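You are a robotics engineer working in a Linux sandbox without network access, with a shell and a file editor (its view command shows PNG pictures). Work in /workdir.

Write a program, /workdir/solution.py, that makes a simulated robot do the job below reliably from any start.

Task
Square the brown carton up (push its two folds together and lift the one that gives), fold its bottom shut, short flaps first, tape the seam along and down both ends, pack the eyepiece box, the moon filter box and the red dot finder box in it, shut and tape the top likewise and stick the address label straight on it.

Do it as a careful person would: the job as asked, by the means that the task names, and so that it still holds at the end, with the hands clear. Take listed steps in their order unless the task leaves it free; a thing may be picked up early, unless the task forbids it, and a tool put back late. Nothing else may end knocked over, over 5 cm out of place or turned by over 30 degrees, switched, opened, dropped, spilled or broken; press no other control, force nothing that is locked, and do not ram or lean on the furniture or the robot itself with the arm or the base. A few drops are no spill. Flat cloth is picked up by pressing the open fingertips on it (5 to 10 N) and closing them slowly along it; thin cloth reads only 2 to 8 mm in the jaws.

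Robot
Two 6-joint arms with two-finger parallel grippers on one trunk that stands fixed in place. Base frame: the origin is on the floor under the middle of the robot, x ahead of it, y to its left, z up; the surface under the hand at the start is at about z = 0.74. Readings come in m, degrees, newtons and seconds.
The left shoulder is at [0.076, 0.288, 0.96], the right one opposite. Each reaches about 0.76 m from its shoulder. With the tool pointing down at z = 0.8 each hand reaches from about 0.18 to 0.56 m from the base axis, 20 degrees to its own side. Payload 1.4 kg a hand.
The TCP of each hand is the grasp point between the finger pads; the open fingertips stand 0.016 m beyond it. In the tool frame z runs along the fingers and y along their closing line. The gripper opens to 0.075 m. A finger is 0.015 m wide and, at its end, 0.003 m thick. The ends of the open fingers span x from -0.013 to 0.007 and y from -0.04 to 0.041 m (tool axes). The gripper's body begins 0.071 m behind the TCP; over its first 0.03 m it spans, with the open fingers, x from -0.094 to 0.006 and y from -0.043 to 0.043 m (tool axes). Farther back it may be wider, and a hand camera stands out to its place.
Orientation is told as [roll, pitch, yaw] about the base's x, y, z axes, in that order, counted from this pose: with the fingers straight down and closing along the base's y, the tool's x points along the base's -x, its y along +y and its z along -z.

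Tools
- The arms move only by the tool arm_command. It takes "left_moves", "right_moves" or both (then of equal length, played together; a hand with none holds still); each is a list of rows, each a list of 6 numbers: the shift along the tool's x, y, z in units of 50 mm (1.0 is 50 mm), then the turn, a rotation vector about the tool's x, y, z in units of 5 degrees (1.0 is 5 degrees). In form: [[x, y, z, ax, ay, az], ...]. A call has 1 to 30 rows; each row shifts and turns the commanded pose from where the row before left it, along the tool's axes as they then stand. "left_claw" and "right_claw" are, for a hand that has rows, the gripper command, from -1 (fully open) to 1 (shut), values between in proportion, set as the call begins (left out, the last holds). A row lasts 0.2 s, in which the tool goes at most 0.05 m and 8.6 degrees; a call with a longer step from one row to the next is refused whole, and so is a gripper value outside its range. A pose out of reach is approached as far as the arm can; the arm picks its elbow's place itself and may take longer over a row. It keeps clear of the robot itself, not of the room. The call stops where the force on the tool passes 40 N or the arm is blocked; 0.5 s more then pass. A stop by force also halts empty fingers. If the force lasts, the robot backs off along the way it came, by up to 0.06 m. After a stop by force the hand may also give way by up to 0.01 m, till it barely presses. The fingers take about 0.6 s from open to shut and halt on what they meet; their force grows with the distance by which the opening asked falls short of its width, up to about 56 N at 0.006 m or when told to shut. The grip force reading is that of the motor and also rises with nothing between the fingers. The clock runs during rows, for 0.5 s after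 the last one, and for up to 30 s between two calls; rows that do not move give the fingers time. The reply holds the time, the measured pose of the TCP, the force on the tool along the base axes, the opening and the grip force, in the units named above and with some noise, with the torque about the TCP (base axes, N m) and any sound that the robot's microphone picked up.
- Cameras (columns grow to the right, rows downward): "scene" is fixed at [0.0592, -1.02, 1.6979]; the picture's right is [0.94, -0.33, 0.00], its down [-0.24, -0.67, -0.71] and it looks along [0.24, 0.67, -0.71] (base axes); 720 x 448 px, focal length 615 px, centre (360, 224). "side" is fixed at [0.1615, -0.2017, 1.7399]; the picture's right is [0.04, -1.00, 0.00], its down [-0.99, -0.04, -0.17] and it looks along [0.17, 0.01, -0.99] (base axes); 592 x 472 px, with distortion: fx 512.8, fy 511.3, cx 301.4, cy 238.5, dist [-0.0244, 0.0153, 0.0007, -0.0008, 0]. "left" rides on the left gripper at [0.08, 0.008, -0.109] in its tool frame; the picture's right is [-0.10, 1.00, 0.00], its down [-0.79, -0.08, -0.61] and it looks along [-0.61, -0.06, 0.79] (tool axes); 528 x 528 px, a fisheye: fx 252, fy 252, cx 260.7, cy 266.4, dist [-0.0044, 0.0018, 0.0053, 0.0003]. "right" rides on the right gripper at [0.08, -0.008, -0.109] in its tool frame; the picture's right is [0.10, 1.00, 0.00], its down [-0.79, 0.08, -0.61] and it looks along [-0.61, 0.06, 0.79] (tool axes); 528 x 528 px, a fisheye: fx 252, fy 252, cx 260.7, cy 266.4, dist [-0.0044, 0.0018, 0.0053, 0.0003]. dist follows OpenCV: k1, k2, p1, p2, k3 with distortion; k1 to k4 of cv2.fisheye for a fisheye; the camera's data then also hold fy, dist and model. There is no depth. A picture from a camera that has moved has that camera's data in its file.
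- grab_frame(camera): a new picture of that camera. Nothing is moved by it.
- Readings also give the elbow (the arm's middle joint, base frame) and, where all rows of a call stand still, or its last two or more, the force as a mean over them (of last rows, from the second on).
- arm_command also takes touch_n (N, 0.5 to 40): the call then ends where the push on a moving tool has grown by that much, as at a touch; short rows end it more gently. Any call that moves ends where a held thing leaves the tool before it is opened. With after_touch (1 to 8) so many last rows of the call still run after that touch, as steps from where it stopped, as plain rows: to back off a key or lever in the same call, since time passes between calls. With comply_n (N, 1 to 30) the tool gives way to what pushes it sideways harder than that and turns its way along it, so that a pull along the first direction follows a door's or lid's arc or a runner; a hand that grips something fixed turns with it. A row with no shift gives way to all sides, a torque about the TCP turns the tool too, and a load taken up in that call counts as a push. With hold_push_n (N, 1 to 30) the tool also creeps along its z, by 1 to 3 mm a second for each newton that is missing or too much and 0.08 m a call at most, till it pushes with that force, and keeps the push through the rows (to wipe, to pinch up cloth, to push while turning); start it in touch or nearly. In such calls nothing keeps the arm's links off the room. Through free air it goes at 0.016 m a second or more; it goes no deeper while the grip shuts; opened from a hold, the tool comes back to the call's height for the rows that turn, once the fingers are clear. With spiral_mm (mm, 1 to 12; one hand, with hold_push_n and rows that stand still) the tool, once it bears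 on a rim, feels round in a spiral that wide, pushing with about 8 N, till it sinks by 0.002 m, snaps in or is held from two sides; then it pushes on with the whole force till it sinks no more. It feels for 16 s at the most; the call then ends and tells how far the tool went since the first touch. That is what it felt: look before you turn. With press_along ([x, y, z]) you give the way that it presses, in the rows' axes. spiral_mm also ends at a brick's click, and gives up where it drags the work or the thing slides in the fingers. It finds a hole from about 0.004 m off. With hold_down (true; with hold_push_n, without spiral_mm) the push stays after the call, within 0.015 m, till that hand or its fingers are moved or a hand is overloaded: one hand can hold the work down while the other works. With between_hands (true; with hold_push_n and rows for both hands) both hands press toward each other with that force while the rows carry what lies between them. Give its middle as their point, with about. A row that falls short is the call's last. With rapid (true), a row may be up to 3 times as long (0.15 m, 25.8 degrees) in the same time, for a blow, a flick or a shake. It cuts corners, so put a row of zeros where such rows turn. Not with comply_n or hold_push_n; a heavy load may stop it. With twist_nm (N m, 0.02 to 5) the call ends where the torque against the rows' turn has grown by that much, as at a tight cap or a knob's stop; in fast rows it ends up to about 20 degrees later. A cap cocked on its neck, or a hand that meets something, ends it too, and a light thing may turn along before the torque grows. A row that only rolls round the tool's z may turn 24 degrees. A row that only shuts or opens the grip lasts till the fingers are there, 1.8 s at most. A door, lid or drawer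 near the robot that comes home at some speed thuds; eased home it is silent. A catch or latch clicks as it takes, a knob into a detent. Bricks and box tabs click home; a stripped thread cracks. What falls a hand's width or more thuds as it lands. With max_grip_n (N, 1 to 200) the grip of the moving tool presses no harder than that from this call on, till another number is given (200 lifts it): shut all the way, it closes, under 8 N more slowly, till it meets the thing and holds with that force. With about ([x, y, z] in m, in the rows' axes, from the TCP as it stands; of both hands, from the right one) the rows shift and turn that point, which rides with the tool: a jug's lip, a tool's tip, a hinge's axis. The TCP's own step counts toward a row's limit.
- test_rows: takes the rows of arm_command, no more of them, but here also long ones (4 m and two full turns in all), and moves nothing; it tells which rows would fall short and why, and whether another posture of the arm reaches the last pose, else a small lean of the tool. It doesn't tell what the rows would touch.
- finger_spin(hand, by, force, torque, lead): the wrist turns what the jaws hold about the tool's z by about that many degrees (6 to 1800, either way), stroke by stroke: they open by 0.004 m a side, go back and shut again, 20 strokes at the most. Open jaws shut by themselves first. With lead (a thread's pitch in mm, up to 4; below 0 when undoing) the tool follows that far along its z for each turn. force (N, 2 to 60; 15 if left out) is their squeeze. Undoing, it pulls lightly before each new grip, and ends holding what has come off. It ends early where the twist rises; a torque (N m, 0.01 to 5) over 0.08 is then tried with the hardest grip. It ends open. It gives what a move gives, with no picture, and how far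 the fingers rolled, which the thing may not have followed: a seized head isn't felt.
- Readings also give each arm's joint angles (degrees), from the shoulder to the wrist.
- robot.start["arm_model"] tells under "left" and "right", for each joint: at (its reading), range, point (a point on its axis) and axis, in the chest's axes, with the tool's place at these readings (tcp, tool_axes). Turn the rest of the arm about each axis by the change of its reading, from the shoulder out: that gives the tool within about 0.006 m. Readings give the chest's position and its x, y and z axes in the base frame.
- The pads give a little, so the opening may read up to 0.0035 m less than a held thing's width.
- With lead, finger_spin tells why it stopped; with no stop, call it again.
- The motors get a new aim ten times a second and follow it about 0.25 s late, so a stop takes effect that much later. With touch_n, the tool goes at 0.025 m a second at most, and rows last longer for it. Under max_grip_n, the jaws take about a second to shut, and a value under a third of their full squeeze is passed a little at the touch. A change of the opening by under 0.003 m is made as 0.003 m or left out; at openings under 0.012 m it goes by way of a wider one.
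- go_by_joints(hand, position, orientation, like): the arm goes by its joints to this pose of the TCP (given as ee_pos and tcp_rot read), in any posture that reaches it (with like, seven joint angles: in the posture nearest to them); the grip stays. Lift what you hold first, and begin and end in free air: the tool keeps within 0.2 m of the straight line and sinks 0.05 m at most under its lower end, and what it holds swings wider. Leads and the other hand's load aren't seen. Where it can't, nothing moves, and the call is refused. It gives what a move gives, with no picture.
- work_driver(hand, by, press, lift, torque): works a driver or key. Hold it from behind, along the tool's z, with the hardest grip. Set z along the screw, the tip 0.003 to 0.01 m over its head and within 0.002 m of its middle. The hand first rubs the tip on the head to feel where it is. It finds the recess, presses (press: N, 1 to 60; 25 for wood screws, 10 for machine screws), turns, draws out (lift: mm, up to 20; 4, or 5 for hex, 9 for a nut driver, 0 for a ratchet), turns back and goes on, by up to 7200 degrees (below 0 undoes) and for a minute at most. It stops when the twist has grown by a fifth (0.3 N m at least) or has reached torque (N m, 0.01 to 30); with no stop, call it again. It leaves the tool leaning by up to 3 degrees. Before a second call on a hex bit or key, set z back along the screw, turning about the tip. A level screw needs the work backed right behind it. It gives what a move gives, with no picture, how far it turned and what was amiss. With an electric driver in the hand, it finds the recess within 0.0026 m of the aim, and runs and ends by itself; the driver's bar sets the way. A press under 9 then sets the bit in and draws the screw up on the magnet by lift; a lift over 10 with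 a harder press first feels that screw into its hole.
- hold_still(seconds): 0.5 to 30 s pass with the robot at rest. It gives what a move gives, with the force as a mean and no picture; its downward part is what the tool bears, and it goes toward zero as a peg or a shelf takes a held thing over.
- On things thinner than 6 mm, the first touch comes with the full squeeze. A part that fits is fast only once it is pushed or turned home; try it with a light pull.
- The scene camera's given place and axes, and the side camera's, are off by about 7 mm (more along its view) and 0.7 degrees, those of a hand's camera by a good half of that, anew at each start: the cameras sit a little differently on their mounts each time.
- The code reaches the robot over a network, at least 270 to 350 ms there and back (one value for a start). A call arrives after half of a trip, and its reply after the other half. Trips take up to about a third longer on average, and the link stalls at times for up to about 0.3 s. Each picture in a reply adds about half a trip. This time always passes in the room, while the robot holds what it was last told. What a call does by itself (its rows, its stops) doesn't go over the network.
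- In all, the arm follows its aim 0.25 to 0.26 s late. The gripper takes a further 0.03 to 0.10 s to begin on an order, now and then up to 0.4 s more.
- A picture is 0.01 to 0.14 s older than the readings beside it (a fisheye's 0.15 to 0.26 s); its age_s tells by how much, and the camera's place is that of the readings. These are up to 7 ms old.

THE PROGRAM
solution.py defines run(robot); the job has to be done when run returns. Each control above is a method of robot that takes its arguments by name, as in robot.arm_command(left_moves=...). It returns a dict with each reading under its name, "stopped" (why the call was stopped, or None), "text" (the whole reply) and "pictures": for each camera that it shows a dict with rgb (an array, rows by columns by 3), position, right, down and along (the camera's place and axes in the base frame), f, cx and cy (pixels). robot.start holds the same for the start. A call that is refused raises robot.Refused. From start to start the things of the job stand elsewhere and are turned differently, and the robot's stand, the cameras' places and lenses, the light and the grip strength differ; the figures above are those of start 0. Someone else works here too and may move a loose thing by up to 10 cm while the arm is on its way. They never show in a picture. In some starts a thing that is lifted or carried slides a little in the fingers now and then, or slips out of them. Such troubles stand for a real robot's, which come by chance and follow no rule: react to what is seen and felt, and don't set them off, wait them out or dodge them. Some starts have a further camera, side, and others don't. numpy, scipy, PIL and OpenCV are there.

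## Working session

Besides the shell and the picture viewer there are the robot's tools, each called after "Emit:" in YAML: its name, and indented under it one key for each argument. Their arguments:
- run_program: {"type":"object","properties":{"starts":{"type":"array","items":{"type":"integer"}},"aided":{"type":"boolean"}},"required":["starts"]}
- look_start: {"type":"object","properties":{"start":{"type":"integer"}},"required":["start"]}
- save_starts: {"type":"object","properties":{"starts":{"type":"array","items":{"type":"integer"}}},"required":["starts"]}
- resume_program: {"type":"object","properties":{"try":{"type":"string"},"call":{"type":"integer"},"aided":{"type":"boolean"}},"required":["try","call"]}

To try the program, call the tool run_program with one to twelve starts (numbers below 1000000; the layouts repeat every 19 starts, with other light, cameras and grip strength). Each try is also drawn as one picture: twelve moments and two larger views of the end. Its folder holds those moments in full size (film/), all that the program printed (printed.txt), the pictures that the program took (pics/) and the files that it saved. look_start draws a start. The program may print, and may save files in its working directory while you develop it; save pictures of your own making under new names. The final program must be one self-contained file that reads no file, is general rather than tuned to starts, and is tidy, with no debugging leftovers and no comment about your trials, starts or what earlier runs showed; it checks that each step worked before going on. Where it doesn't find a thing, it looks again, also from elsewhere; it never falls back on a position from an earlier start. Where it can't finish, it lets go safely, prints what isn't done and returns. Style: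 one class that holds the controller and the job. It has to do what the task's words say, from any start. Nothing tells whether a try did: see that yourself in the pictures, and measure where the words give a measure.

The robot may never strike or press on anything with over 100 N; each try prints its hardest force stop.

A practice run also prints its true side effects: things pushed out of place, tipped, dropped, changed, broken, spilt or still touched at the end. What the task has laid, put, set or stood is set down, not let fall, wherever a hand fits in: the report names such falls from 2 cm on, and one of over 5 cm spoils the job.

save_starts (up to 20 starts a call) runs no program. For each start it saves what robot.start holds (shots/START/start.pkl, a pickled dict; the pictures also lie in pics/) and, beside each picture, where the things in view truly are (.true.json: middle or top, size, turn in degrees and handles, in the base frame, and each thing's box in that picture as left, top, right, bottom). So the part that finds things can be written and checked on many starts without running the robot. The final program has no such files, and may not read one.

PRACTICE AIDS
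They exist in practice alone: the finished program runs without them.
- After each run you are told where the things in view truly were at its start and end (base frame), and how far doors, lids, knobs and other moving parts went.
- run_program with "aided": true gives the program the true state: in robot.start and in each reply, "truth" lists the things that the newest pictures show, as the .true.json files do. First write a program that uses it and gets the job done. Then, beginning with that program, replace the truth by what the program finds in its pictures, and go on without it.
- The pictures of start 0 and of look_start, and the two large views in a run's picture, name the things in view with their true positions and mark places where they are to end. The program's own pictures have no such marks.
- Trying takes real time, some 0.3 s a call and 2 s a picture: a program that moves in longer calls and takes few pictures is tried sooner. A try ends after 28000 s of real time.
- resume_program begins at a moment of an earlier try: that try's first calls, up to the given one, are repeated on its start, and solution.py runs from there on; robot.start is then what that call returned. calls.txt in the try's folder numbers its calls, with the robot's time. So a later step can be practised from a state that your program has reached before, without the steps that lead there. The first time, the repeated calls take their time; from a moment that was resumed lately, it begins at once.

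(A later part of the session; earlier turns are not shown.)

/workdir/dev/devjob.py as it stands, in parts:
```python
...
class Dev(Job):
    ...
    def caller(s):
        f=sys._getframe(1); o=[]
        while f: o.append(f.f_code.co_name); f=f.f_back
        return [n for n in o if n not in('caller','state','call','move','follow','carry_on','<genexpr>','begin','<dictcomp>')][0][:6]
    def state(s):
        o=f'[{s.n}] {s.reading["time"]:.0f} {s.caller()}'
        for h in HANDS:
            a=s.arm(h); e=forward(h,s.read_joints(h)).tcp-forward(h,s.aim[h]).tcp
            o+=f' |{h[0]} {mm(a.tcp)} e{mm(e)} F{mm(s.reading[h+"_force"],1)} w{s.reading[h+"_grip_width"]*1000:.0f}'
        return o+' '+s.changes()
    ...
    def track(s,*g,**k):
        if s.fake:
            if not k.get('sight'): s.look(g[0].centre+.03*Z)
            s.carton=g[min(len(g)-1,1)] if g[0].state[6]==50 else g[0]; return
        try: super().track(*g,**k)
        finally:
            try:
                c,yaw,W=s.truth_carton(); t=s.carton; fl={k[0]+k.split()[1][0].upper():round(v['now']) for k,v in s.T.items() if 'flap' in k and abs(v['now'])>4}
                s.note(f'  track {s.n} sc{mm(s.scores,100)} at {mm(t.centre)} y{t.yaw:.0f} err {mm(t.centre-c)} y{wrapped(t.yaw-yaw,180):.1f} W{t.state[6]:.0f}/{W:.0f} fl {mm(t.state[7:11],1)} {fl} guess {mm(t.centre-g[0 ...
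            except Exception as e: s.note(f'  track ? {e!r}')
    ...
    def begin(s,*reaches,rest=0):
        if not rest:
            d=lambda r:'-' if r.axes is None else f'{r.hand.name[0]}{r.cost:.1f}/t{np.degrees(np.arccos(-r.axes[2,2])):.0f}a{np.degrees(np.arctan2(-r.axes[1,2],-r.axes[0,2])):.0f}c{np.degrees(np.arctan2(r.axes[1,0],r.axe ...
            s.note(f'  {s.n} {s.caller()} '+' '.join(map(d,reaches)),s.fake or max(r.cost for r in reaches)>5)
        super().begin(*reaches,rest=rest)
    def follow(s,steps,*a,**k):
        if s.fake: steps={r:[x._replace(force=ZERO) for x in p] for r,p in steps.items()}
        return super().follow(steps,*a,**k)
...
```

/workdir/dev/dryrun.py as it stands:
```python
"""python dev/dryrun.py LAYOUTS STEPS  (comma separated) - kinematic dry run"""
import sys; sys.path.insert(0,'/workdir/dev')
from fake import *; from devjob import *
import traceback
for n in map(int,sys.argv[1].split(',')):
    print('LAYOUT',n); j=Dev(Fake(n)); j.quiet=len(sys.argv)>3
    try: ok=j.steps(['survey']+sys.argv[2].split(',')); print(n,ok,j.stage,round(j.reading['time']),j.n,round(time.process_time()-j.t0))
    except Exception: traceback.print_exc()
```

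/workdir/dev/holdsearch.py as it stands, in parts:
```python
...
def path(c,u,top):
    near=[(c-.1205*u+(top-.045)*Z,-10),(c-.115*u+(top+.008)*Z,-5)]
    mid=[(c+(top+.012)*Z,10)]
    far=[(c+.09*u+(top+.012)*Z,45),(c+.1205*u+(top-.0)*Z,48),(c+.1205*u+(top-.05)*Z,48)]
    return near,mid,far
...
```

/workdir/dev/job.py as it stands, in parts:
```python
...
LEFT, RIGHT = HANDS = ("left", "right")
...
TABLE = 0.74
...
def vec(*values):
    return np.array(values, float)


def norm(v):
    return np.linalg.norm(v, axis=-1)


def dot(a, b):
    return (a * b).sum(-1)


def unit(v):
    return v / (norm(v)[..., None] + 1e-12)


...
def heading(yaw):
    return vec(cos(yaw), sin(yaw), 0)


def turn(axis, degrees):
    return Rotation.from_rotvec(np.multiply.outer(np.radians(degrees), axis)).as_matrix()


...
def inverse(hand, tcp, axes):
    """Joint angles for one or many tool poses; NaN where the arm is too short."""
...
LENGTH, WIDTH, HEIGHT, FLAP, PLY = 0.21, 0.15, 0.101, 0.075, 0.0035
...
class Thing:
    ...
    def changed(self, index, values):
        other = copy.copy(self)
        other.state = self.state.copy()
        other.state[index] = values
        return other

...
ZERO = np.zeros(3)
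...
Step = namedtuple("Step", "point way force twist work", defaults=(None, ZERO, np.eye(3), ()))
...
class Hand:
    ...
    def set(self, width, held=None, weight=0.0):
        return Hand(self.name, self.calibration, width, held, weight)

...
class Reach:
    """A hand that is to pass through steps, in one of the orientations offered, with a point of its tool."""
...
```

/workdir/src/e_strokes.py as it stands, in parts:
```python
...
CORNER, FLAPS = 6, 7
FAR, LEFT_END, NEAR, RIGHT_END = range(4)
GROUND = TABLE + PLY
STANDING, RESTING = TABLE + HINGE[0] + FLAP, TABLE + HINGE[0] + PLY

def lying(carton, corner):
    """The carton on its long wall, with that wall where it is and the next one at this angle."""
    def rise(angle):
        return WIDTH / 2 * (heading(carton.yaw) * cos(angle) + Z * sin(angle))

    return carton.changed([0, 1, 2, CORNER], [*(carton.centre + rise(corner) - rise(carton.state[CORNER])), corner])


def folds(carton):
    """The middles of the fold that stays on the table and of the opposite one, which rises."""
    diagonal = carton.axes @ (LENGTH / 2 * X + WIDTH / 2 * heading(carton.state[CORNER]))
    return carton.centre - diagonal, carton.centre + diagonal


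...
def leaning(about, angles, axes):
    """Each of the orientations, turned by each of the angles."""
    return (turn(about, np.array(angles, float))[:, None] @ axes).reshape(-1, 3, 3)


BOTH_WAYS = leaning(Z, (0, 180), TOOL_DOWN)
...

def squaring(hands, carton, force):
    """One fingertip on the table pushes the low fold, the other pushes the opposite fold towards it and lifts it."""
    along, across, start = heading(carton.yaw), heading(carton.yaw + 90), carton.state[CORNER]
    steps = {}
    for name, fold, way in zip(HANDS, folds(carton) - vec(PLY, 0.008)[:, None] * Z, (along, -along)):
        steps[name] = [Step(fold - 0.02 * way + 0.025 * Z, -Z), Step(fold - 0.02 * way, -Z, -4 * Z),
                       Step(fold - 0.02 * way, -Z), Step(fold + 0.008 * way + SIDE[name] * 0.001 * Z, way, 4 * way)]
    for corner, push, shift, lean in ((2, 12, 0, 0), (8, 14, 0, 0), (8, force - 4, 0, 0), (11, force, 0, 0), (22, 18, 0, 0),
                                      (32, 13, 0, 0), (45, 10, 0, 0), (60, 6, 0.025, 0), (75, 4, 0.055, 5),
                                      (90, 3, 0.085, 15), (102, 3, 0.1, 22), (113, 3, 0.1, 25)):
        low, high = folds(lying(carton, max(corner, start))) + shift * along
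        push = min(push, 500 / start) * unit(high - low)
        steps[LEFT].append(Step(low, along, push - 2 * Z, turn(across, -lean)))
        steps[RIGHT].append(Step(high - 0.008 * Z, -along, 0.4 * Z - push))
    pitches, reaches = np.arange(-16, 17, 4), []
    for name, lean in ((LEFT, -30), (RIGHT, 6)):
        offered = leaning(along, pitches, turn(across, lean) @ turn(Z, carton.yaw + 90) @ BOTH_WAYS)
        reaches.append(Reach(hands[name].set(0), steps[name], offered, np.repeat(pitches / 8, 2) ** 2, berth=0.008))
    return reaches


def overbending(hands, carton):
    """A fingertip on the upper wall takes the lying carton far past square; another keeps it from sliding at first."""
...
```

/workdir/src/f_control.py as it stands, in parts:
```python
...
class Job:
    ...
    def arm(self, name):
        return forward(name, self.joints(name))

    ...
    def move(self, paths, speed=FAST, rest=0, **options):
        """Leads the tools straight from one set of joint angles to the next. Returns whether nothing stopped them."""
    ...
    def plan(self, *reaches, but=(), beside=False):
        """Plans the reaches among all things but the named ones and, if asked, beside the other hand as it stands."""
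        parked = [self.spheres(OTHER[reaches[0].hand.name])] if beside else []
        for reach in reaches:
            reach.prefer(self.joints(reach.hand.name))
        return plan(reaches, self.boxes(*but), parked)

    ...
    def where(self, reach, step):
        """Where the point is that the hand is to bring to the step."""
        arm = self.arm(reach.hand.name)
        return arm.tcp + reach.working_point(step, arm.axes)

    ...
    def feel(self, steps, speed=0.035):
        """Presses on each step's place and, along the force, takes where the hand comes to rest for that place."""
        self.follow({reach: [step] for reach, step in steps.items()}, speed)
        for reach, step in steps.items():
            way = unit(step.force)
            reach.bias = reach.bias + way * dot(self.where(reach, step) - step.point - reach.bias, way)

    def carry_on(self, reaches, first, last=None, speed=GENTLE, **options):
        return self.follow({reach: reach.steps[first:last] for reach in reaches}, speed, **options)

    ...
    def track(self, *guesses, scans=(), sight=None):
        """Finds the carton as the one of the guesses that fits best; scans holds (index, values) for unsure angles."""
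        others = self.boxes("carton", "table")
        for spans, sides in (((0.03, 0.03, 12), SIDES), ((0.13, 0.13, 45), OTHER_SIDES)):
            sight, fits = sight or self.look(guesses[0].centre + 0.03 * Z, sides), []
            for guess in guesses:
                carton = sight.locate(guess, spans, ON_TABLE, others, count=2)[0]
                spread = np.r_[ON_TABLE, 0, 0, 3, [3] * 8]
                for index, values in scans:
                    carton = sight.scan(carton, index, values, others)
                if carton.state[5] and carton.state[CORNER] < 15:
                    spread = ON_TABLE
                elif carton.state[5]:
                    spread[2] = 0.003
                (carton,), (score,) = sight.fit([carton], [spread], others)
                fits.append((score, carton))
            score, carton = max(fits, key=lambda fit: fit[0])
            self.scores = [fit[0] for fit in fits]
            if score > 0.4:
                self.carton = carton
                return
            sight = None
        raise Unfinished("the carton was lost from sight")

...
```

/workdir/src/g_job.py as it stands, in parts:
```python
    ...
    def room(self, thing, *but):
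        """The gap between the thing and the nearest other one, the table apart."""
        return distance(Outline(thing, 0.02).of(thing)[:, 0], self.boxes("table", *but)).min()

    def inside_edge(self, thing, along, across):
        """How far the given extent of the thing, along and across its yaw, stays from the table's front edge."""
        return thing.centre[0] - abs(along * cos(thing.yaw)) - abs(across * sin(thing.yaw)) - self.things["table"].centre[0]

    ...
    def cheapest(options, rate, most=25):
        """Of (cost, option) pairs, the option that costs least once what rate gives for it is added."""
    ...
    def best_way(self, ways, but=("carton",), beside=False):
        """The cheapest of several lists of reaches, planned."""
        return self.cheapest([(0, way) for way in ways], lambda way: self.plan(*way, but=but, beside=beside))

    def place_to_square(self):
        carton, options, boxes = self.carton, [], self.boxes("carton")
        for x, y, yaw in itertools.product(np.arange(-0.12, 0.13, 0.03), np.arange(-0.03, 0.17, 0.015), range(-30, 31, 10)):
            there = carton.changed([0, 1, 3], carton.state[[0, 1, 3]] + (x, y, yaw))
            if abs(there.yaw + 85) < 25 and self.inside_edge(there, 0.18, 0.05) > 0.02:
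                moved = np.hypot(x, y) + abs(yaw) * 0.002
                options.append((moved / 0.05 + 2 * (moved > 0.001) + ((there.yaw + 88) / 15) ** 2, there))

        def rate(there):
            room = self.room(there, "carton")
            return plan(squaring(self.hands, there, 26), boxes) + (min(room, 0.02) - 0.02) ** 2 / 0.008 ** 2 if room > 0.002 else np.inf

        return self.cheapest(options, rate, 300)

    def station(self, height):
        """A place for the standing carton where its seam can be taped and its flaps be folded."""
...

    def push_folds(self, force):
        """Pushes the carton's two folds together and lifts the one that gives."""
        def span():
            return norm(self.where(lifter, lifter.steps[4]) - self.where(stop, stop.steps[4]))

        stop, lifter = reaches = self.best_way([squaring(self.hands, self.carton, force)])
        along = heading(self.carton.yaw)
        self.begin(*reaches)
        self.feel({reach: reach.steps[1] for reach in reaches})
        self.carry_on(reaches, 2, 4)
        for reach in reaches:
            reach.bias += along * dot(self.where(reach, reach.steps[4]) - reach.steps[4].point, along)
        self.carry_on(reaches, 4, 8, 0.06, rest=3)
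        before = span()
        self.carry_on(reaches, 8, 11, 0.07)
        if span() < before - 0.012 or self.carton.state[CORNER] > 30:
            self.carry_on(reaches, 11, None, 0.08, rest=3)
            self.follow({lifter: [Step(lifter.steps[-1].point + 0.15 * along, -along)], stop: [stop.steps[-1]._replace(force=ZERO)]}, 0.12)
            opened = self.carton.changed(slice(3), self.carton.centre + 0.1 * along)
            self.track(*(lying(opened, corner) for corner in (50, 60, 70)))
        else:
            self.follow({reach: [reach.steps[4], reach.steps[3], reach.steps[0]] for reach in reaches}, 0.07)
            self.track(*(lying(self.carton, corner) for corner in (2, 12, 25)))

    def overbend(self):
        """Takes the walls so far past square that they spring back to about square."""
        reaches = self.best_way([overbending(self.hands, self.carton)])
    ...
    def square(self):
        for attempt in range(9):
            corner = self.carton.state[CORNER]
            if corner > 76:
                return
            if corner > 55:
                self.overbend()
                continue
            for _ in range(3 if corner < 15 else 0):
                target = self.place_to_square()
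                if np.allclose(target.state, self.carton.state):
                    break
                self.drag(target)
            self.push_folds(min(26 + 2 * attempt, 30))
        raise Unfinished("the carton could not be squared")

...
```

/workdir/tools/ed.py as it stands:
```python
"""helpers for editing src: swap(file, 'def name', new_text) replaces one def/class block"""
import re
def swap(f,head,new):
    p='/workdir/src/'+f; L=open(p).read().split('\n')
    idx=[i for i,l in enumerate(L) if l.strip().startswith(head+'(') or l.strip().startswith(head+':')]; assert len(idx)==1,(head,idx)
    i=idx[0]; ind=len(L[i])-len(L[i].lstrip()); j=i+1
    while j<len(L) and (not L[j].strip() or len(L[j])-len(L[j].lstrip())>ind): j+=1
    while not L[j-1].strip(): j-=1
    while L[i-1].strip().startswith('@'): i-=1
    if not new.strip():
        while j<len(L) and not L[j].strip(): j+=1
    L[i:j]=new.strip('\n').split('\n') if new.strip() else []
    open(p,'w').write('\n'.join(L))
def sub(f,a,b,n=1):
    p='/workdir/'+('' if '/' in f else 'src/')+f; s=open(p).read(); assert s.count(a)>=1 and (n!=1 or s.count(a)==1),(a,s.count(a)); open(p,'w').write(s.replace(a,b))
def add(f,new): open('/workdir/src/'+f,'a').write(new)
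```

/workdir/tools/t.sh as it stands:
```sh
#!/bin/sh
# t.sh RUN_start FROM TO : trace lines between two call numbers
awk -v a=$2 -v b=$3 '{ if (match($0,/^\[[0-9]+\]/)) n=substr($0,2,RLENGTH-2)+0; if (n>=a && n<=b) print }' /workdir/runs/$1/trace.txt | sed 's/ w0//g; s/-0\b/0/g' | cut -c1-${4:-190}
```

```bash
cd /workdir && python - <<'E'
import sys; sys.path.insert(0,'/workdir/tools')
from ed import *
swap('e_strokes.py','def squaring','''
def squaring(hands, carton, force):
    """One fingertip on the table pushes the low fold, the other pushes the opposite fold towards it and lifts it."""
    along, across, start = heading(carton.yaw), heading(carton.yaw + 90), carton.state[CORNER]
    steps = {}
    for name, fold, way in zip(HANDS, folds(carton) - vec(PLY, 0.008)[:, None] * Z, (along, -along)):
        steps[name] = [Step(fold - 0.016 * way + 0.025 * Z, -Z), Step(fold - 0.016 * way, -Z, -3 * Z),
                       Step(fold - 0.016 * way + 0.002 * Z, -Z), Step(fold + OVERLAP * way + 0.001 * Z, -Z)]
    for corner, push, shift, lean in ((2, 12, 0, 0), (8, 14, 0, 0), (8, force - 4, 0, 0), (11, force, 0, 0), (22, 18, 0, 0),
                                      (32, 13, 0, 0), (45, 10, 0, 0), (60, 6, 0, 0), (72, 4, 0, 0), (83, 3, 0, 2),
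                                      (83, 3, 0.001, 4), (86, 3, 0.07, 15), (100, 3, 0.1, 24), (114, 3, 0.1, 26)):
        low, high = folds(lying(carton, max(corner, start))) + shift * along
        push = min(push, 500 / start) * unit(high - low)
        steps[LEFT].append(Step(low + 0.014 * Z, along, push * (X + Y), turn(across, -lean)) if shift else
                           Step(low, along, push - 2 * Z, turn(across, -lean)))
        steps[RIGHT].append(Step(high - 0.008 * Z, -along, 0.4 * Z - push))
    pitches, reaches = np.arange(-16, 17, 4), []
    for name, lean in ((LEFT, -30), (RIGHT, 6)):
        offered = leaning(along, pitches, turn(across, lean) @ turn(Z, carton.yaw + 90) @ BOTH_WAYS)
        reaches.append(Reach(hands[name].set(0), steps[name], offered, np.repeat(pitches / 8, 2) ** 2, berth=0.008))
    return reaches
''')
sub('e_strokes.py','GROUND = TABLE + PLY\n','GROUND, OVERLAP = TABLE + PLY, 0.022\n')
swap('g_job.py','def push_folds','''
    def push_folds(self, force):
        """Pushes the carton's two folds together and lifts the one that gives."""
        def span():
            return norm(self.where(lifter, lifter.steps[4]) - self.where(stop, stop.steps[4]))

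        stop, lifter = reaches = self.best_way([squaring(self.hands, self.carton, force)])
        carton, along = self.carton, heading(self.carton.yaw)
        self.begin(*reaches)
        self.feel({reach: reach.steps[1] for reach in reaches})
        opened = self.carry_on(reaches, 2, 4) and span() > norm(np.subtract(*folds(carton))) - 1.3 * OVERLAP
        if opened:
            for reach in reaches:
                reach.bias += along * dot(self.where(reach, reach.steps[4]) - reach.steps[4].point, along)
            self.carry_on(reaches, 4, 8, 0.06, rest=3)
            before = span()
            opened = self.carry_on(reaches, 8, 11, 0.07) and (span() < before - 0.012 or carton.state[CORNER] > 30)
        if opened:
            self.carry_on(reaches, 11, None, 0.08, rest=3)
            self.withdraw({LEFT: 0.005 * Z, RIGHT: 0.15 * along})
            carton = carton.changed(slice(2), (carton.centre + self.where(stop, stop.steps[4]) - folds(carton)[0])[:2])
        else:
            self.follow({reach: [reach.steps[4]._replace(force=ZERO)] for reach in reaches}, 0.07)
        self.withdraw({LEFT: 0.02 * Z - 0.02 * along, RIGHT: 0.02 * Z + 0.02 * along})
        self.track(*(lying(carton, corner) for corner in ((65, 50, 35) if opened else (carton.state[CORNER], 14, 28))))
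''')
sub('f_control.py','''    def carry_on(''','''    def withdraw(self, shifts, speed=0.12):
        """Shifts hands from where they are, with no push left in them."""
        goals = {name: inverse(name, self.arm(name).tcp + shift, self.arm(name).axes) for name, shift in shifts.items()}
        for _ in range(2):
            if self.move({name: [goal] for name, goal in goals.items() if np.isfinite(goal).all()}, speed):
                return

    def carry_on(''')
sub('f_control.py','''        others = self.boxes("carton", "table")
''','''        self.carton, others = guesses[0], self.boxes("carton", "table")
''')
swap('g_job.py','def place_to_square','''
    def place_to_square(self):
        """Where the flat carton's folds are best to get at: where it lies, unless another place is much better."""
        carton, boxes, options = self.carton, self.boxes("carton"), [(-5, self.carton)]
        for x, y, yaw in itertools.product(np.arange(0.28, 0.53, 0.025), np.arange(-0.3, -0.08, 0.015), (-100, -90, -80)):
            there = carton.changed([0, 1, 3], (x, y, yaw))
            if self.inside_edge(there, 0.18, 0.05) > 0.02:
                options.append(((norm(there.centre - carton.centre) + abs(yaw - carton.yaw) * 0.002) / 0.05, there))

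        def rate(there):
            lack = max(0.02 - self.room(there, "carton"), 0)
            return plan(squaring(self.hands, there, 26), boxes) + (lack / 0.008) ** 2 if lack < 0.018 else np.inf

        return self.cheapest(options, rate, 150)
''')
sub('g_job.py','if np.allclose(target.state, self.carton.state):','if target is self.carton:')
sub('dev/devjob.py',"s.carton=g[min(len(g)-1,1)] if g[0].state[6]==50 else g[0]; return","s.carton=g[0]; return")
sub('dev/devjob.py',"        if s.fake: steps={r:[x._replace(force=ZERO) for x in p] for r,p in steps.items()}","        if s.fake: steps={r:[x._replace(force=ZERO) for x in (p[:1] if s.caller()=='push_f' and len(p)==2 else p)] for r,p in steps.items()}")
sub('dev/devjob.py',"'<genexpr>','begin'","'<genexpr>','withdraw','begin'")
E
python dev/build.py; python dev/dryrun.py 4,7,1,15 square | grep -v "^==" 
```

```text
LAYOUT 4
  0 drag l0.9/t18a120c-164 r0.3/t9a90c150
  7 push_f l3.2/t30a80c170 r1.6/t6a-100c170
  19 overbe l0.3/t54a90c180 r0.2/t9a-90c-90
4 True square 51 28 9
LAYOUT 7
  0 drag l1.0/t18a150c-149 r0.5/t9a150c135
  7 push_f l4.8/t30a83c180 r5.5/t6a-90c180
  19 overbe l0.3/t54a90c180 r0.2/t9a-150c-105
7 True square 52 28 18
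LAYOUT 1
  0 drag l0.9/t18a120c-136 r0.3/t9a90c165
  7 push_f l16.9/t31a104c180 r6.7/t7a-56c180
  19 overbe l0.2/t54a101c-167 r0.2/t9a-150c-105
1 True square 52 28 9
LAYOUT 15
  0 drag l0.3/t9a90c-165 r0.6/t9a30c150
  7 push_f l4.9/t31a66c170 r4.5/t7a-66c170
  19 overbe l1.5/t45a77c-172 r0.2/t9a-150c-135
15 True square 49 28 7
```

Emit:
run_program:
  starts: [4,7,18]
  aided: true

```text
start 4: the program ran to its end; ended at 236 s after 105 calls; force stops 0; side effects: none; picture: runs/052_start4/film.png
truly, at the start (base frame, m): brown carton middle [0.44, -0.12, 0.742], turned -90.0 degrees; eyepiece box middle [0.439, 0.325, 0.771], turned -99.0 degrees; brown carton inside top [0.395, -0.12, 0.818], turned -90.0 degrees; moon filter box middle [0.428, 0.256, 0.761], turned -99.0 degrees; red dot finder box middle [0.417, 0.187, 0.769], turned -99.0 degrees; address label middle [0.564, 0.16, 0.815], turned -90.0 degrees; brown carton left bottom flap middle [0.355, -0.09, 0.748], turned to 0.0 degrees (shut 90.0, open 0.0); brown carton front bottom flap middle [0.351, -0.12, 0.742], turned to 0.0 degrees (shut 90.0, open 0.0); goods board middle [0.428, 0.256, 0.744], turned -99.0 degrees; brown carton left wall middle [0.44, -0.09, 0.748], turned to 2.0 degrees (shut 90.0, open 0.0); brown carton back bottom flap middle [0.351, -0.27, 0.751], turned to 0.0 degrees (shut 90.0, open 0.0); brown carton right bottom flap middle [0.355, -0.3, 0.744], turned to -0.0 degrees (shut 90.0, open 0.0); brown carton back wall middle [0.44, -0.27, 0.751], turned to 178.0 degrees (shut 90.0, open 0.0); brown carton left top flap middle [0.525, -0.09, 0.748], turned to 0.0 degrees (shut 90.0, open 0.0); brown carton front top flap middle [0.529, -0.12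, 0.742], turned to 0.0 degrees (shut 90.0, open 0.0); brown carton right wall middle [0.44, -0.3, 0.744], turned to 2.0 degrees (shut 90.0, open 0.0)
truly, at the end (base frame, m): brown carton middle [0.385, 0.058, 0.742], turned -100.0 degrees; eyepiece box middle [0.439, 0.325, 0.771], turned -99.0 degrees; brown carton inside top [0.341, 0.065, 0.818], turned -100.0 degrees; moon filter box middle [0.428, 0.256, 0.761], turned -99.0 degrees; red dot finder box middle [0.417, 0.187, 0.769], turned -99.0 degrees; address label middle [0.564, 0.16, 0.815], turned -90.0 degrees; brown carton back wall middle [0.36, -0.085, 0.785], turned to 164.7 degrees (shut 90.0, open 0.0); brown carton back bottom flap middle [0.273, -0.069, 0.785], turned to 0.1 degrees (shut 90.0, open 0.0); brown carton back top flap middle [0.448, -0.1, 0.785], turned to 0.1 degrees (shut 90.0, open 0.0); brown carton right wall middle [0.355, -0.118, 0.762], turned to 15.3 degrees (shut 90.0, open 0.0); brown carton right bottom flap middle [0.271, -0.103, 0.762], turned to 0.1 degrees (shut 90.0, open 0.0); brown carton right top flap middle [0.438, -0.132, 0.762], turned to 0.0 degrees (shut 90.0, open 0.0); brown carton left wall middle [0.391, 0.09, 0.765], turned to 15.3 degrees (shut 90.0, open 0.0); brown carton left bottom flap middle [0.307, 0.105, 0.765], turned to 0.0 degrees (shut 90.0, open 0.0); brown carton front bottom flap middle [0.298, 0.073, 0.742], turned to 0.1 degrees (shut 90.0, open 0.0); brown carton left top flap middle [0.475, 0.076, 0.765], turned to 0.1 degrees (shut 90.0, open 0.0)
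truly, parts that move: brown carton left bottom flap turns from 90 (shut) to 0 (open) degrees: 0 at the start, 0 to 0 on the way, 0 at the end; brown carton front bottom flap turns from 90 (shut) to 0 (open) degrees: 0 at the start, 0 to 0.1 on the way, 0.1 at the end; brown carton left wall turns from 90 (shut) to 0 (open) degrees: 2 at the start, 2 to 119.5 on the way, 15.3 at the end; brown carton back bottom flap turns from 90 (shut) to 0 (open) degrees: 0 at the start, 0 to 0.1 on the way, 0.1 at the end; brown carton right bottom flap turns from 90 (shut) to 0 (open) degrees: -0 at the start, -0.1 to 0.2 on the way, 0.1 at the end; brown carton back wall turns from 90 (shut) to 0 (open) degrees: 178 at the start, 60.5 to 178 on the way, 164.7 at the end; brown carton left top flap turns from 90 (shut) to 0 (open) degrees: 0 at the start, 0 to 0.1 on the way, 0.1 at the end; brown carton front top flap turns from 90 (shut) to 0 (open) degrees: 0 at the start, 0 to 0.3 on the way, 0.2 at the end
  survey sc82,85,73,63,71,86,85,64 eye -5,-0 y-0 gun -3,3 y0 fee -6,0 y0 car -3,2 sign 638,-138
== 16 survey t=15 cpu=8 wall=32
  track 23 sc60 at 388,-172,746 y-100 err -4,1,-0 y0.3 W2/2 fl 0,0,0,0 {} guess 8,-7,0 y0
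  track 34 sc58,33,27 at 394,-169,746 y-100 err -3,-2,-0 y0.2 W2/2 fl 0,0,0,0 {} guess 6,3,0 y-0
  34 push_f l5.4/t30a73c170 r2.9/t6a-100c170
  track 49 sc60,34,30 at 405,-104,746 y-101 err -5,-1,-0 y0.4 W2/2 fl 0,0,0,0 {} guess 11,65,0 y-1
  track 56 sc62 at 365,-116,746 y-101 err -3,-1,-0 y-0.2 W2/2 fl 0,0,0,0 {} guess 10,4,0 y-1
  56 push_f l9.5/t34a104c169 r3.4/t6a-101c169
  track 68 sc53,39,21 at 353,-185,810 y-99 err -4,-11,2 y-0.5 W66/59 fl -0,2,2,1 {} guess 6,-18,-2 y2
  track 81 sc26,26,47 at 352,-175,797 y-99 err -5,-27,8 y0.2 W48/37 fl 1,4,1,-1 {} guess -4,-10,-19 y1
  track 90 sc26,50,43 at 347,-168,759 y-99 err -5,4,-7 y0.1 W14/17 fl 1,4,1,-1 {} guess -5,7,-38 y-0
  90 push_f l6.2/t30a74c171 r3.1/t6a-99c171
  track 105 sc34,34,35 at 347,-168,759 y-99 err -25,-155,-5 y1.1 W14/15 fl 1,4,1,-1 {} guess 0,0,0 y0
UNFINISHED square: the carton was lost from sight

start 7: the program ran to its end; ended at 231 s after 92 calls; force stops 0; side effects: none; picture: runs/052_start7/film.png
truly, at the start (base frame, m): brown carton middle [0.497, -0.099, 0.742], turned -75.0 degrees; eyepiece box middle [0.462, 0.297, 0.771], turned -101.0 degrees; brown carton inside top [0.454, -0.111, 0.818], turned -75.0 degrees; moon filter box middle [0.449, 0.228, 0.761], turned -101.0 degrees; red dot finder box middle [0.436, 0.159, 0.769], turned -101.0 degrees; address label middle [0.611, 0.138, 0.815], turned -60.0 degrees; brown carton left bottom flap middle [0.407, -0.092, 0.748], turned to 0.0 degrees (shut 90.0, open 0.0); brown carton front bottom flap middle [0.411, -0.122, 0.742], turned to 0.0 degrees (shut 90.0, open 0.0); brown carton left wall middle [0.489, -0.07, 0.748], turned to 2.0 degrees (shut 90.0, open 0.0); goods board middle [0.449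, 0.228, 0.744], turned -101.0 degrees; brown carton back bottom flap middle [0.449, -0.267, 0.751], turned to 0.0 degrees (shut 90.0, open 0.0); brown carton right bottom flap middle [0.461, -0.295, 0.744], turned to -0.0 degrees (shut 90.0, open 0.0); brown carton back wall middle [0.535, -0.244, 0.751], turned to 178.0 degrees (shut 90.0, open 0.0); brown carton left top flap middle [0.571, -0.048, 0.748], turned to 0.0 degrees (shut 90.0, open 0.0); brown carton front top flap middle [0.583, -0.076, 0.742], turned to 0.0 degrees (shut 90.0, open 0.0); brown carton right wall middle [0.543, -0.273, 0.744], turned to 2.0 degrees (shut 90.0, open 0.0)
truly, at the end (base frame, m): eyepiece box middle [0.462, 0.297, 0.771], turned -101.0 degrees; brown carton inside top [0.417, -0.096, 0.818], turned -92.0 degrees; moon filter box middle [0.449, 0.228, 0.761], turned -101.0 degrees; red dot finder box middle [0.436, 0.159, 0.769], turned -101.0 degrees; address label middle [0.611, 0.138, 0.815], turned -60.0 degrees; brown carton left bottom flap middle [0.378, -0.064, 0.748], turned to -0.0 degrees (shut 90.0, open 0.0); brown carton left wall middle [0.463, -0.067, 0.748], turned to 2.0 degrees (shut 90.0, open 0.0); brown carton front bottom flap middle [0.373, -0.094, 0.742], turned to 0.3 degrees (shut 90.0, open 0.0); brown carton back bottom flap middle [0.368, -0.244, 0.751], turned to 0.0 degrees (shut 90.0, open 0.0); brown carton back wall middle [0.457, -0.247, 0.751], turned to 178.0 degrees (shut 90.0, open 0.0); brown carton right bottom flap middle [0.371, -0.274, 0.745], turned to 0.3 degrees (shut 90.0, open 0.0); brown carton left top flap middle [0.548, -0.07, 0.748], turned to 0.1 degrees (shut 90.0, open 0.0); brown carton front top flap middle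 [0.551, -0.1, 0.742], turned to 0.2 degrees (shut 90.0, open 0.0); brown carton right wall middle [0.456, -0.277, 0.744], turned to 2.0 degrees (shut 90.0, open 0.0); brown carton back top flap middle [0.546, -0.25, 0.751], turned to 0.1 degrees (shut 90.0, open 0.0); brown carton right top flap middle [0.541, -0.28, 0.744], turned to -0.0 degrees (shut 90.0, open 0.0)
truly, parts that move: brown carton left bottom flap turns from 90 (shut) to 0 (open) degrees: 0 at the start, 0 to 0.1 on the way, -0 at the end; brown carton front bottom flap turns from 90 (shut) to 0 (open) degrees: 0 at the start, 0 to 0.3 on the way, 0.3 at the end; brown carton left wall turns from 90 (shut) to 0 (open) degrees: 2 at the start, 2 to 2 on the way, 2 at the end; brown carton back bottom flap turns from 90 (shut) to 0 (open) degrees: 0 at the start, 0 to 0 on the way, 0 at the end; brown carton right bottom flap turns from 90 (shut) to 0 (open) degrees: -0 at the start, -0 to 0.3 on the way, 0.3 at the end; brown carton back wall turns from 90 (shut) to 0 (open) degrees: 178 at the start, 178 to 178 on the way, 178 at the end; brown carton left top flap turns from 90 (shut) to 0 (open) degrees: 0 at the start, 0 to 0.1 on the way, 0.1 at the end; brown carton front top flap turns from 90 (shut) to 0 (open) degrees: 0 at the start, 0 to 0.2 on the way, 0.2 at the end
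  survey sc80,82,70,59,69,84,85,62 eye -2,-0 y1 gun -6,4 y0 fee -3,1 y-0 car -3,1 sign 746,-173
== 16 survey t=15 cpu=8 wall=28
  track 23 sc65 at 463,-166,746 y-87 err -4,3,-0 y0.0 W2/2 fl 0,0,0,0 {} guess 8,-1,0 y3
  23 push_f l5.7/t30a86c-177 r6.8/t6a-87c-177
  track 32 sc54,43,27 at 462,-156,746 y-88 err -5,-8,-0 y-0.7 W2/2 fl 0,0,0,0 {} guess -1,10,0 y-1
  32 push_f l6.5/t30a85c-178 r8.0/t6a-88c-178
  track 47 sc61,45,37 at 459,-75,746 y-90 err -3,-0,-0 y-0.2 W2/2 fl 0,0,0,0 {} guess -3,81,0 y-3
  track 54 sc62 at 455,-155,746 y-90 err -5,1,-0 y-1.0 W2/2 fl 0,0,0,0 {} guess -0,10,0 y0
  54 push_f l8.8/t30a83c-180 r9.3/t6a-90c-180
  track 69 sc63,41,36 at 455,-72,746 y-91 err -2,1,-0 y-0.4 W2/2 fl 0,0,0,0 {} guess -0,83,0 y-1
  track 76 sc61 at 455,-163,746 y-91 err -5,-1,-0 y-0.1 W2/2 fl 0,0,0,0 {} guess 0,2,0 y-1
  76 push_f l9.1/t31a75c179 r9.3/t6a-91c179
     > stopped in row 16 (right hand): the arm was blocked; the commanded pose is now the measured one
  track 92 sc30,26,29 at 464,-248,811 y-91 err 5,-76,65 y0.9 W65/2 fl 0,0,0,0 {} guess 0,0,0 y0
UNFINISHED square: the carton was lost from sight

start 18: the program ran to its end; ended at 187 s after 107 calls; force stops 0; side effects: none; picture: runs/052_start18/film.png
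truly, at the start (base frame, m): brown carton middle [0.328, -0.139, 0.742], turned -64.0 degrees; eyepiece box middle [0.271, 0.162, 0.771], turned 39.0 degrees; brown carton inside top [0.289, -0.159, 0.818], turned -64.0 degrees; moon filter box middle [0.326, 0.206, 0.761], turned 39.0 degrees; red dot finder box middle [0.381, 0.25, 0.769], turned 39.0 degrees; address label middle [0.493, 0.209, 0.815], turned -94.0 degrees; brown carton left wall middle [0.315, -0.112, 0.748], turned to 2.0 degrees (shut 90.0, open 0.0); brown carton left bottom flap middle [0.239, -0.15, 0.748], turned to 0.0 degrees (shut 90.0, open 0.0); brown carton front bottom flap middle [0.249, -0.179, 0.742], turned to 0.0 degrees (shut 90.0, open 0.0); brown carton left top flap middle [0.391, -0.075, 0.748], turned to 0.0 degrees (shut 90.0, open 0.0); brown carton front top flap middle [0.408, -0.1, 0.742], turned to 0.0 degrees (shut 90.0, open 0.0); brown carton back wall middle [0.395, -0.274, 0.751], turned to 178.0 degrees (shut 90.0, open 0.0); brown carton back bottom flap middle [0.316, -0.313, 0.751], turned to 0.0 degrees (shut 90.0, open 0.0); brown carton back top flap middle [0.475, -0.234, 0.751], turned to 0.0 degrees (shut 90.0, open 0.0); brown carton right wall middle [0.409, -0.301, 0.744], turned to 2.0 degrees (shut 90.0, open 0.0); goods board middle [0.326, 0.206, 0.744], turned 39.0 degrees
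truly, at the end (base frame, m): brown carton middle [0.357, -0.133, 0.742], turned -99.0 degrees; eyepiece box middle [0.271, 0.162, 0.771], turned 39.0 degrees; brown carton inside top [0.313, -0.126, 0.818], turned -99.0 degrees; moon filter box middle [0.326, 0.206, 0.761], turned 39.0 degrees; red dot finder box middle [0.381, 0.25, 0.769], turned 39.0 degrees; address label middle [0.493, 0.209, 0.815], turned -94.0 degrees; brown carton back wall middle [0.345, -0.207, 0.875], turned to 120.3 degrees (shut 90.0, open 0.0); brown carton back bottom flap middle [0.258, -0.194, 0.875], turned to 0.0 degrees (shut 90.0, open 0.0); brown carton left wall middle [0.367, -0.065, 0.809], turned to 59.7 degrees (shut 90.0, open 0.0); brown carton left top flap middle [0.451, -0.078, 0.809], turned to 0.8 degrees (shut 90.0, open 0.0); brown carton back top flap middle [0.433, -0.221, 0.875], turned to 0.0 degrees (shut 90.0, open 0.0); brown carton left bottom flap middle [0.283, -0.052, 0.809], turned to 0.0 degrees (shut 90.0, open 0.0); brown carton right wall middle [0.335, -0.276, 0.808], turned to 59.7 degrees (shut 90.0, open 0.0); brown carton right bottom flap middle [0.251, -0.263, 0.807], turned to -0.0 degrees (shut 90.0, open 0.0); brown carton right top flap middle [0.419, -0.288, 0.807], turned to 0.0 degrees (shut 90.0, open 0.0); brown carton front top flap middle [0.445, -0.146, 0.742], turned to 0.1 degrees (shut 90.0, open 0.0)
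truly, parts that move: brown carton left wall turns from 90 (shut) to 0 (open) degrees: 2 at the start, 2 to 119.9 on the way, 59.7 at the end; brown carton left bottom flap turns from 90 (shut) to 0 (open) degrees: 0 at the start, 0 to 0 on the way, 0 at the end; brown carton front bottom flap turns from 90 (shut) to 0 (open) degrees: 0 at the start, 0 to 0.1 on the way, 0.1 at the end; brown carton left top flap turns from 90 (shut) to 0 (open) degrees: 0 at the start, 0 to 0.8 on the way, 0.8 at the end; brown carton front top flap turns from 90 (shut) to 0 (open) degrees: 0 at the start, 0 to 0.1 on the way, 0.1 at the end; brown carton back wall turns from 90 (shut) to 0 (open) degrees: 178 at the start, 60.1 to 178 on the way, 120.3 at the end; brown carton back bottom flap turns from 90 (shut) to 0 (open) degrees: 0 at the start, 0 to 0 on the way, 0 at the end; brown carton back top flap turns from 90 (shut) to 0 (open) degrees: 0 at the start, 0 to 0 on the way, 0 at the end
  survey sc80,82,79,80,67,84,85,60 eye -6,-1 y1 gun 0,6 y1 fee -8,1 y1 car -0,2 sign 585,-134
== 16 survey t=15 cpu=8 wall=32
  track 23 sc55 at 341,-171,746 y-96 err -5,0,-0 y-0.6 W2/2 fl 0,0,0,0 {} guess 11,-6,0 y4
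  track 35 sc41,51,27 at 339,-220,800 y-95 err 1,13,-8 y0.3 W52/60 fl -0,1,-3,-1 {} guess 10,11,-11 y1
  track 44 sc47,23,21 at 341,-203,802 y-95 err 1,19,-6 y0.6 W51/60 fl -0,-1,-4,-1 {} guess 2,17,2 y-1
  track 53 sc49,21,22 at 341,-186,805 y-95 err -1,19,-3 y0.8 W50/60 fl -1,-0,-8,-2 {} guess -0,16,3 y0
  track 62 sc49,24,26 at 344,-168,807 y-95 err -1,20,-2 y0.6 W49/60 fl -1,-1,-8,-1 {} guess 3,19,1 y-0
  track 71 sc45,18,27 at 343,-187,806 y-96 err -4,-16,-2 y0.8 W48/60 fl 1,0,-8,-2 {} guess -1,-19,-0 y-1
  track 80 sc49,23,24 at 346,-168,807 y-96 err -1,15,-2 y0.9 W48/60 fl 2,-0,-9,-2 {} guess 2,19,1 y0
  track 89 sc45,22,26 at 345,-186,806 y-97 err -4,-16,-2 y0.2 W48/60 fl 3,1,-8,-3 {} guess -1,-18,-1 y-1
  track 98 sc51,22,27 at 348,-167,807 y-97 err -1,16,-2 y0.7 W48/60 fl 4,-0,-8,-1 {} guess 4,19,1 y-1
  track 107 sc49,22,24 at 351,-155,807 y-98 err -0,15,-2 y1.1 W48/60 fl 5,-0,-8,-0 {} guess 2,12,0 y-1
UNFINISHED square: the carton could not be squared
```

```bash
cd /workdir && f() { tools/t.sh $1 $2 $3 | grep -v "track\|travel"; echo; }; f 052_start4 25 27; f 052_start4 36 39; f 052_start4 58 63; f 052_start4 69 76; f 052_start4 82 85; f 052_start4 91 96;  f 052_start7 25 26; f 052_start7 34 37; f 052_start7 78 82; f 052_start18 25 28; f 052_start18 37 38
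```

```text
[25] 51 feel |l 418,32,755 e3,-5,17 F1,0,5 |r 350,-367,754 e4,0,6 F-1,0,5 
[26] 53 push_f |l 420,10,758 e5,22,5 F-2,8,3 |r 352,-347,755 e-7,-22,-1 F-1,-6,1 C=409,-97,742,-100,0
[27] 57 push_f |l 419,3,761 e35,100,-67 F3,25,-1 |r 351,-341,775 e-12,-102,-34 F-4,-26,1 C=409,-97,747,-100,3

[36] 76 feel |l 417,35,755 e2,-6,17 F-4,2,4 |r 355,-362,754 e2,0,6 F0,0,4 
[37] 78 push_f |l 420,12,763 e5,21,10 F-3,7,4 |r 358,-342,756 e-7,-19,0 F0,-6,4 C=411,-91,742,-100,0
[38] 82 push_f |l 387,-99,819 e1,4,-12 F0,1,0 |r 365,-227,805 e-5,-2,-5 F0,0,0 C=422,-38,742,-101,0
[39] 85 push_f |l 411,-30,775 e-1,-4,2 F0,0,0 |r 375,-262,855 e-3,-1,-6 F0,0,-2 

[58] 142 feel |l 401,86,755 e3,-6,14 F0,1,5 |r 324,-308,754 e5,1,4 F0,0,5 
[59] 145 push_f |l 410,65,756 e8,23,2 F-1,10,8 |r 325,-289,754 e-10,-20,1 F-3,-7,3 C=384,-39,742,-101,0
[60] 148 push_f |l 408,58,760 e59,98,-71 F6,26,-3 |r 325,-281,776 e-33,-105,-47 F-6,-27,2 C=389,-39,742,-102,0 W=10
[61] 151 push_f |l 408,66,757 e26,33,-14 F4,7,-1 |r 334,-247,857 e-19,-36,-7 F-4,-9,4 W=45
[62] 155 push_f |l 383,-23,758 e4,6,-6 F1,1,0 |r 347,-180,883 e-10,-8,0 F-1,-2,0 C=363,-136,747,-101,2 W=120
[63] 157 push_f |l 380,-19,755 e-3,1,-8 F1,-1,-1 |r 318,-326,880 e5,2,-4 F2,0,0 C=363,-136,742,-99,0 W=60

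[70] 169 overbe |l 382,-30,752 e7,5,13 F-1,6,5 |r 330,-265,894 e0,-1,4 F0,0,0 C=363,-142,742,-100,0 W=58
[71] 172 overbe |l 380,-16,758 e-1,-2,-5 F1,-1,-1 |r 344,-162,887 e0,1,3 F-1,0,0 C=358,-157,742,-98,0 W=56
[72] 176 overbe |l 403,110,877 e-4,-2,-9 F1,0,-1 |r 352,-106,853 e-6,-5,4 F-2,0,1 C=367,-89,742,-99,0 W=37
[73] 179 overbe |l 404,110,877 e-3,-2,-9 F0,0,-1 |r 343,-190,932 e-3,2,-5 F0,0,0 

[83] 197 feel |l 378,-5,762 e7,-16,26 F0,0,7 |r 322,-344,857 e2,0,5 F0,0,1 W=2
[84] 199 push_f |l 372,-36,769 e2,3,8 F-2,2,2 |r 327,-307,856 e-2,-2,-2 F2,-2,1 C=364,-110,742,-100,0 W=10
[85] 201 push_f |l 374,-19,768 e0,-9,3 F2,-2,0 |r 323,-333,856 e2,0,1 F0,0,0 C=364,-101,742,-99,0

[92] 214 feel |l 366,35,755 e2,-6,18 F0,2,6 |r 311,-359,781 e1,0,4 F0,0,1 
[93] 216 push_f |l 369,13,762 e3,23,9 F-1,9,6 |r 314,-341,783 e-6,-20,0 F1,-7,1 C=364,-93,742,-99,0
[94] 220 push_f |l 346,-96,833 e-2,5,-11 F1,0,0 |r 312,-229,811 e3,-3,1 F-1,0,0 C=377,7,742,-102,0 W=28
[95] 223 push_f |l 366,-28,783 e-1,-6,10 F-2,2,1 |r 327,-267,852 e-4,0,-5 F0,0,-1 C=384,38,742,-101,0 W=8
[96] 226 push_f |l 372,-1,767 e3,-20,18 F-1,-2,4 |r 316,-342,781 e4,2,4 F1,0,0 C=386,50,742,-100,0 W=2

[25] 60 feel |l 441,39,756 e5,-7,18 F0,0,5 |r 469,-364,755 e5,0,12 F-2,1,3 
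[26] 62 push_f |l 448,1,765 e4,5,11 F-2,4,3 |r 470,-340,756 e1,-18,-1 F4,-4,0 C=463,-83,742,-87,0

[34] 83 feel |l 438,50,756 e1,-5,18 F-2,0,5 |r 465,-353,755 e4,0,11 F-1,0,5 
[35] 86 push_f |l 449,25,764 e4,20,10 F-5,7,6 |r 466,-333,756 e0,-20,-1 F1,-4,2 C=463,-77,742,-87,0
[36] 90 push_f |l 441,-90,832 e-1,6,-13 F0,0,0 |r 430,-192,799 e-2,-2,-7 F1,0,-1 C=463,-7,742,-90,0
[37] 92 push_f |l 453,-21,784 e1,-6,8 F-1,0,1 |r 457,-243,850 e-3,-2,-9 F0,-1,-1 

[78] 204 feel |l 446,43,757 e2,-6,19 F-2,1,5 |r 449,-361,755 e6,-1,10 F-1,0,3 
[79] 206 push_f |l 452,20,761 e5,21,6 F-5,7,3 |r 450,-342,756 e1,-22,-1 F1,-5,2 
[80] 210 push_f |l 451,22,762 e19,130,-82 F0,0,0 |r 451,-345,772 e30,-152,-34 F1,-1,1 C=459,-86,742,-91,0
     > stopped in row 16 (right hand): the arm was blocked; the commanded pose is now the measured one
[81] 214 push_f |l 460,-34,788 e7,-14,10 F0,-1,0 |r 446,-246,858 e-3,5,-1 F-2,-1,-1 C=462,-97,742,-92,0
[82] 218 push_f |l 455,-89,779 e10,-11,16 F0,0,0 |r 453,-217,893 e3,3,16 F1,0,1 

[25] 53 feel |l 348,35,751 e2,-5,10 F1,-1,3 |r 317,-367,757 e3,1,8 F0,1,5 
[26] 55 push_f |l 351,10,753 e1,20,3 F0,8,5 |r 321,-347,759 e-3,-20,-1 F1,-7,2 
[27] 59 push_f |l 359,3,757 e14,95,-77 F2,25,1 |r 320,-341,781 e7,-99,-30 F-3,-25,2 C=357,-97,742,-96,0 W=11
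[28] 62 push_f |l 358,10,752 e4,36,-20 F0,9,1 |r 325,-304,859 e-5,-36,-5 F0,-10,4 W=46

[37] 80 feel |l 345,-41,751 e2,-4,17 F-1,3,8 |r 321,-386,863 e1,0,4 F-1,0,0 
[38] 83 push_f |l 349,-77,753 e3,9,3 F-2,4,2 |r 325,-351,865 e-1,-5,1 F1,-2,1 C=344,-184,742,-96,0 W=67
```

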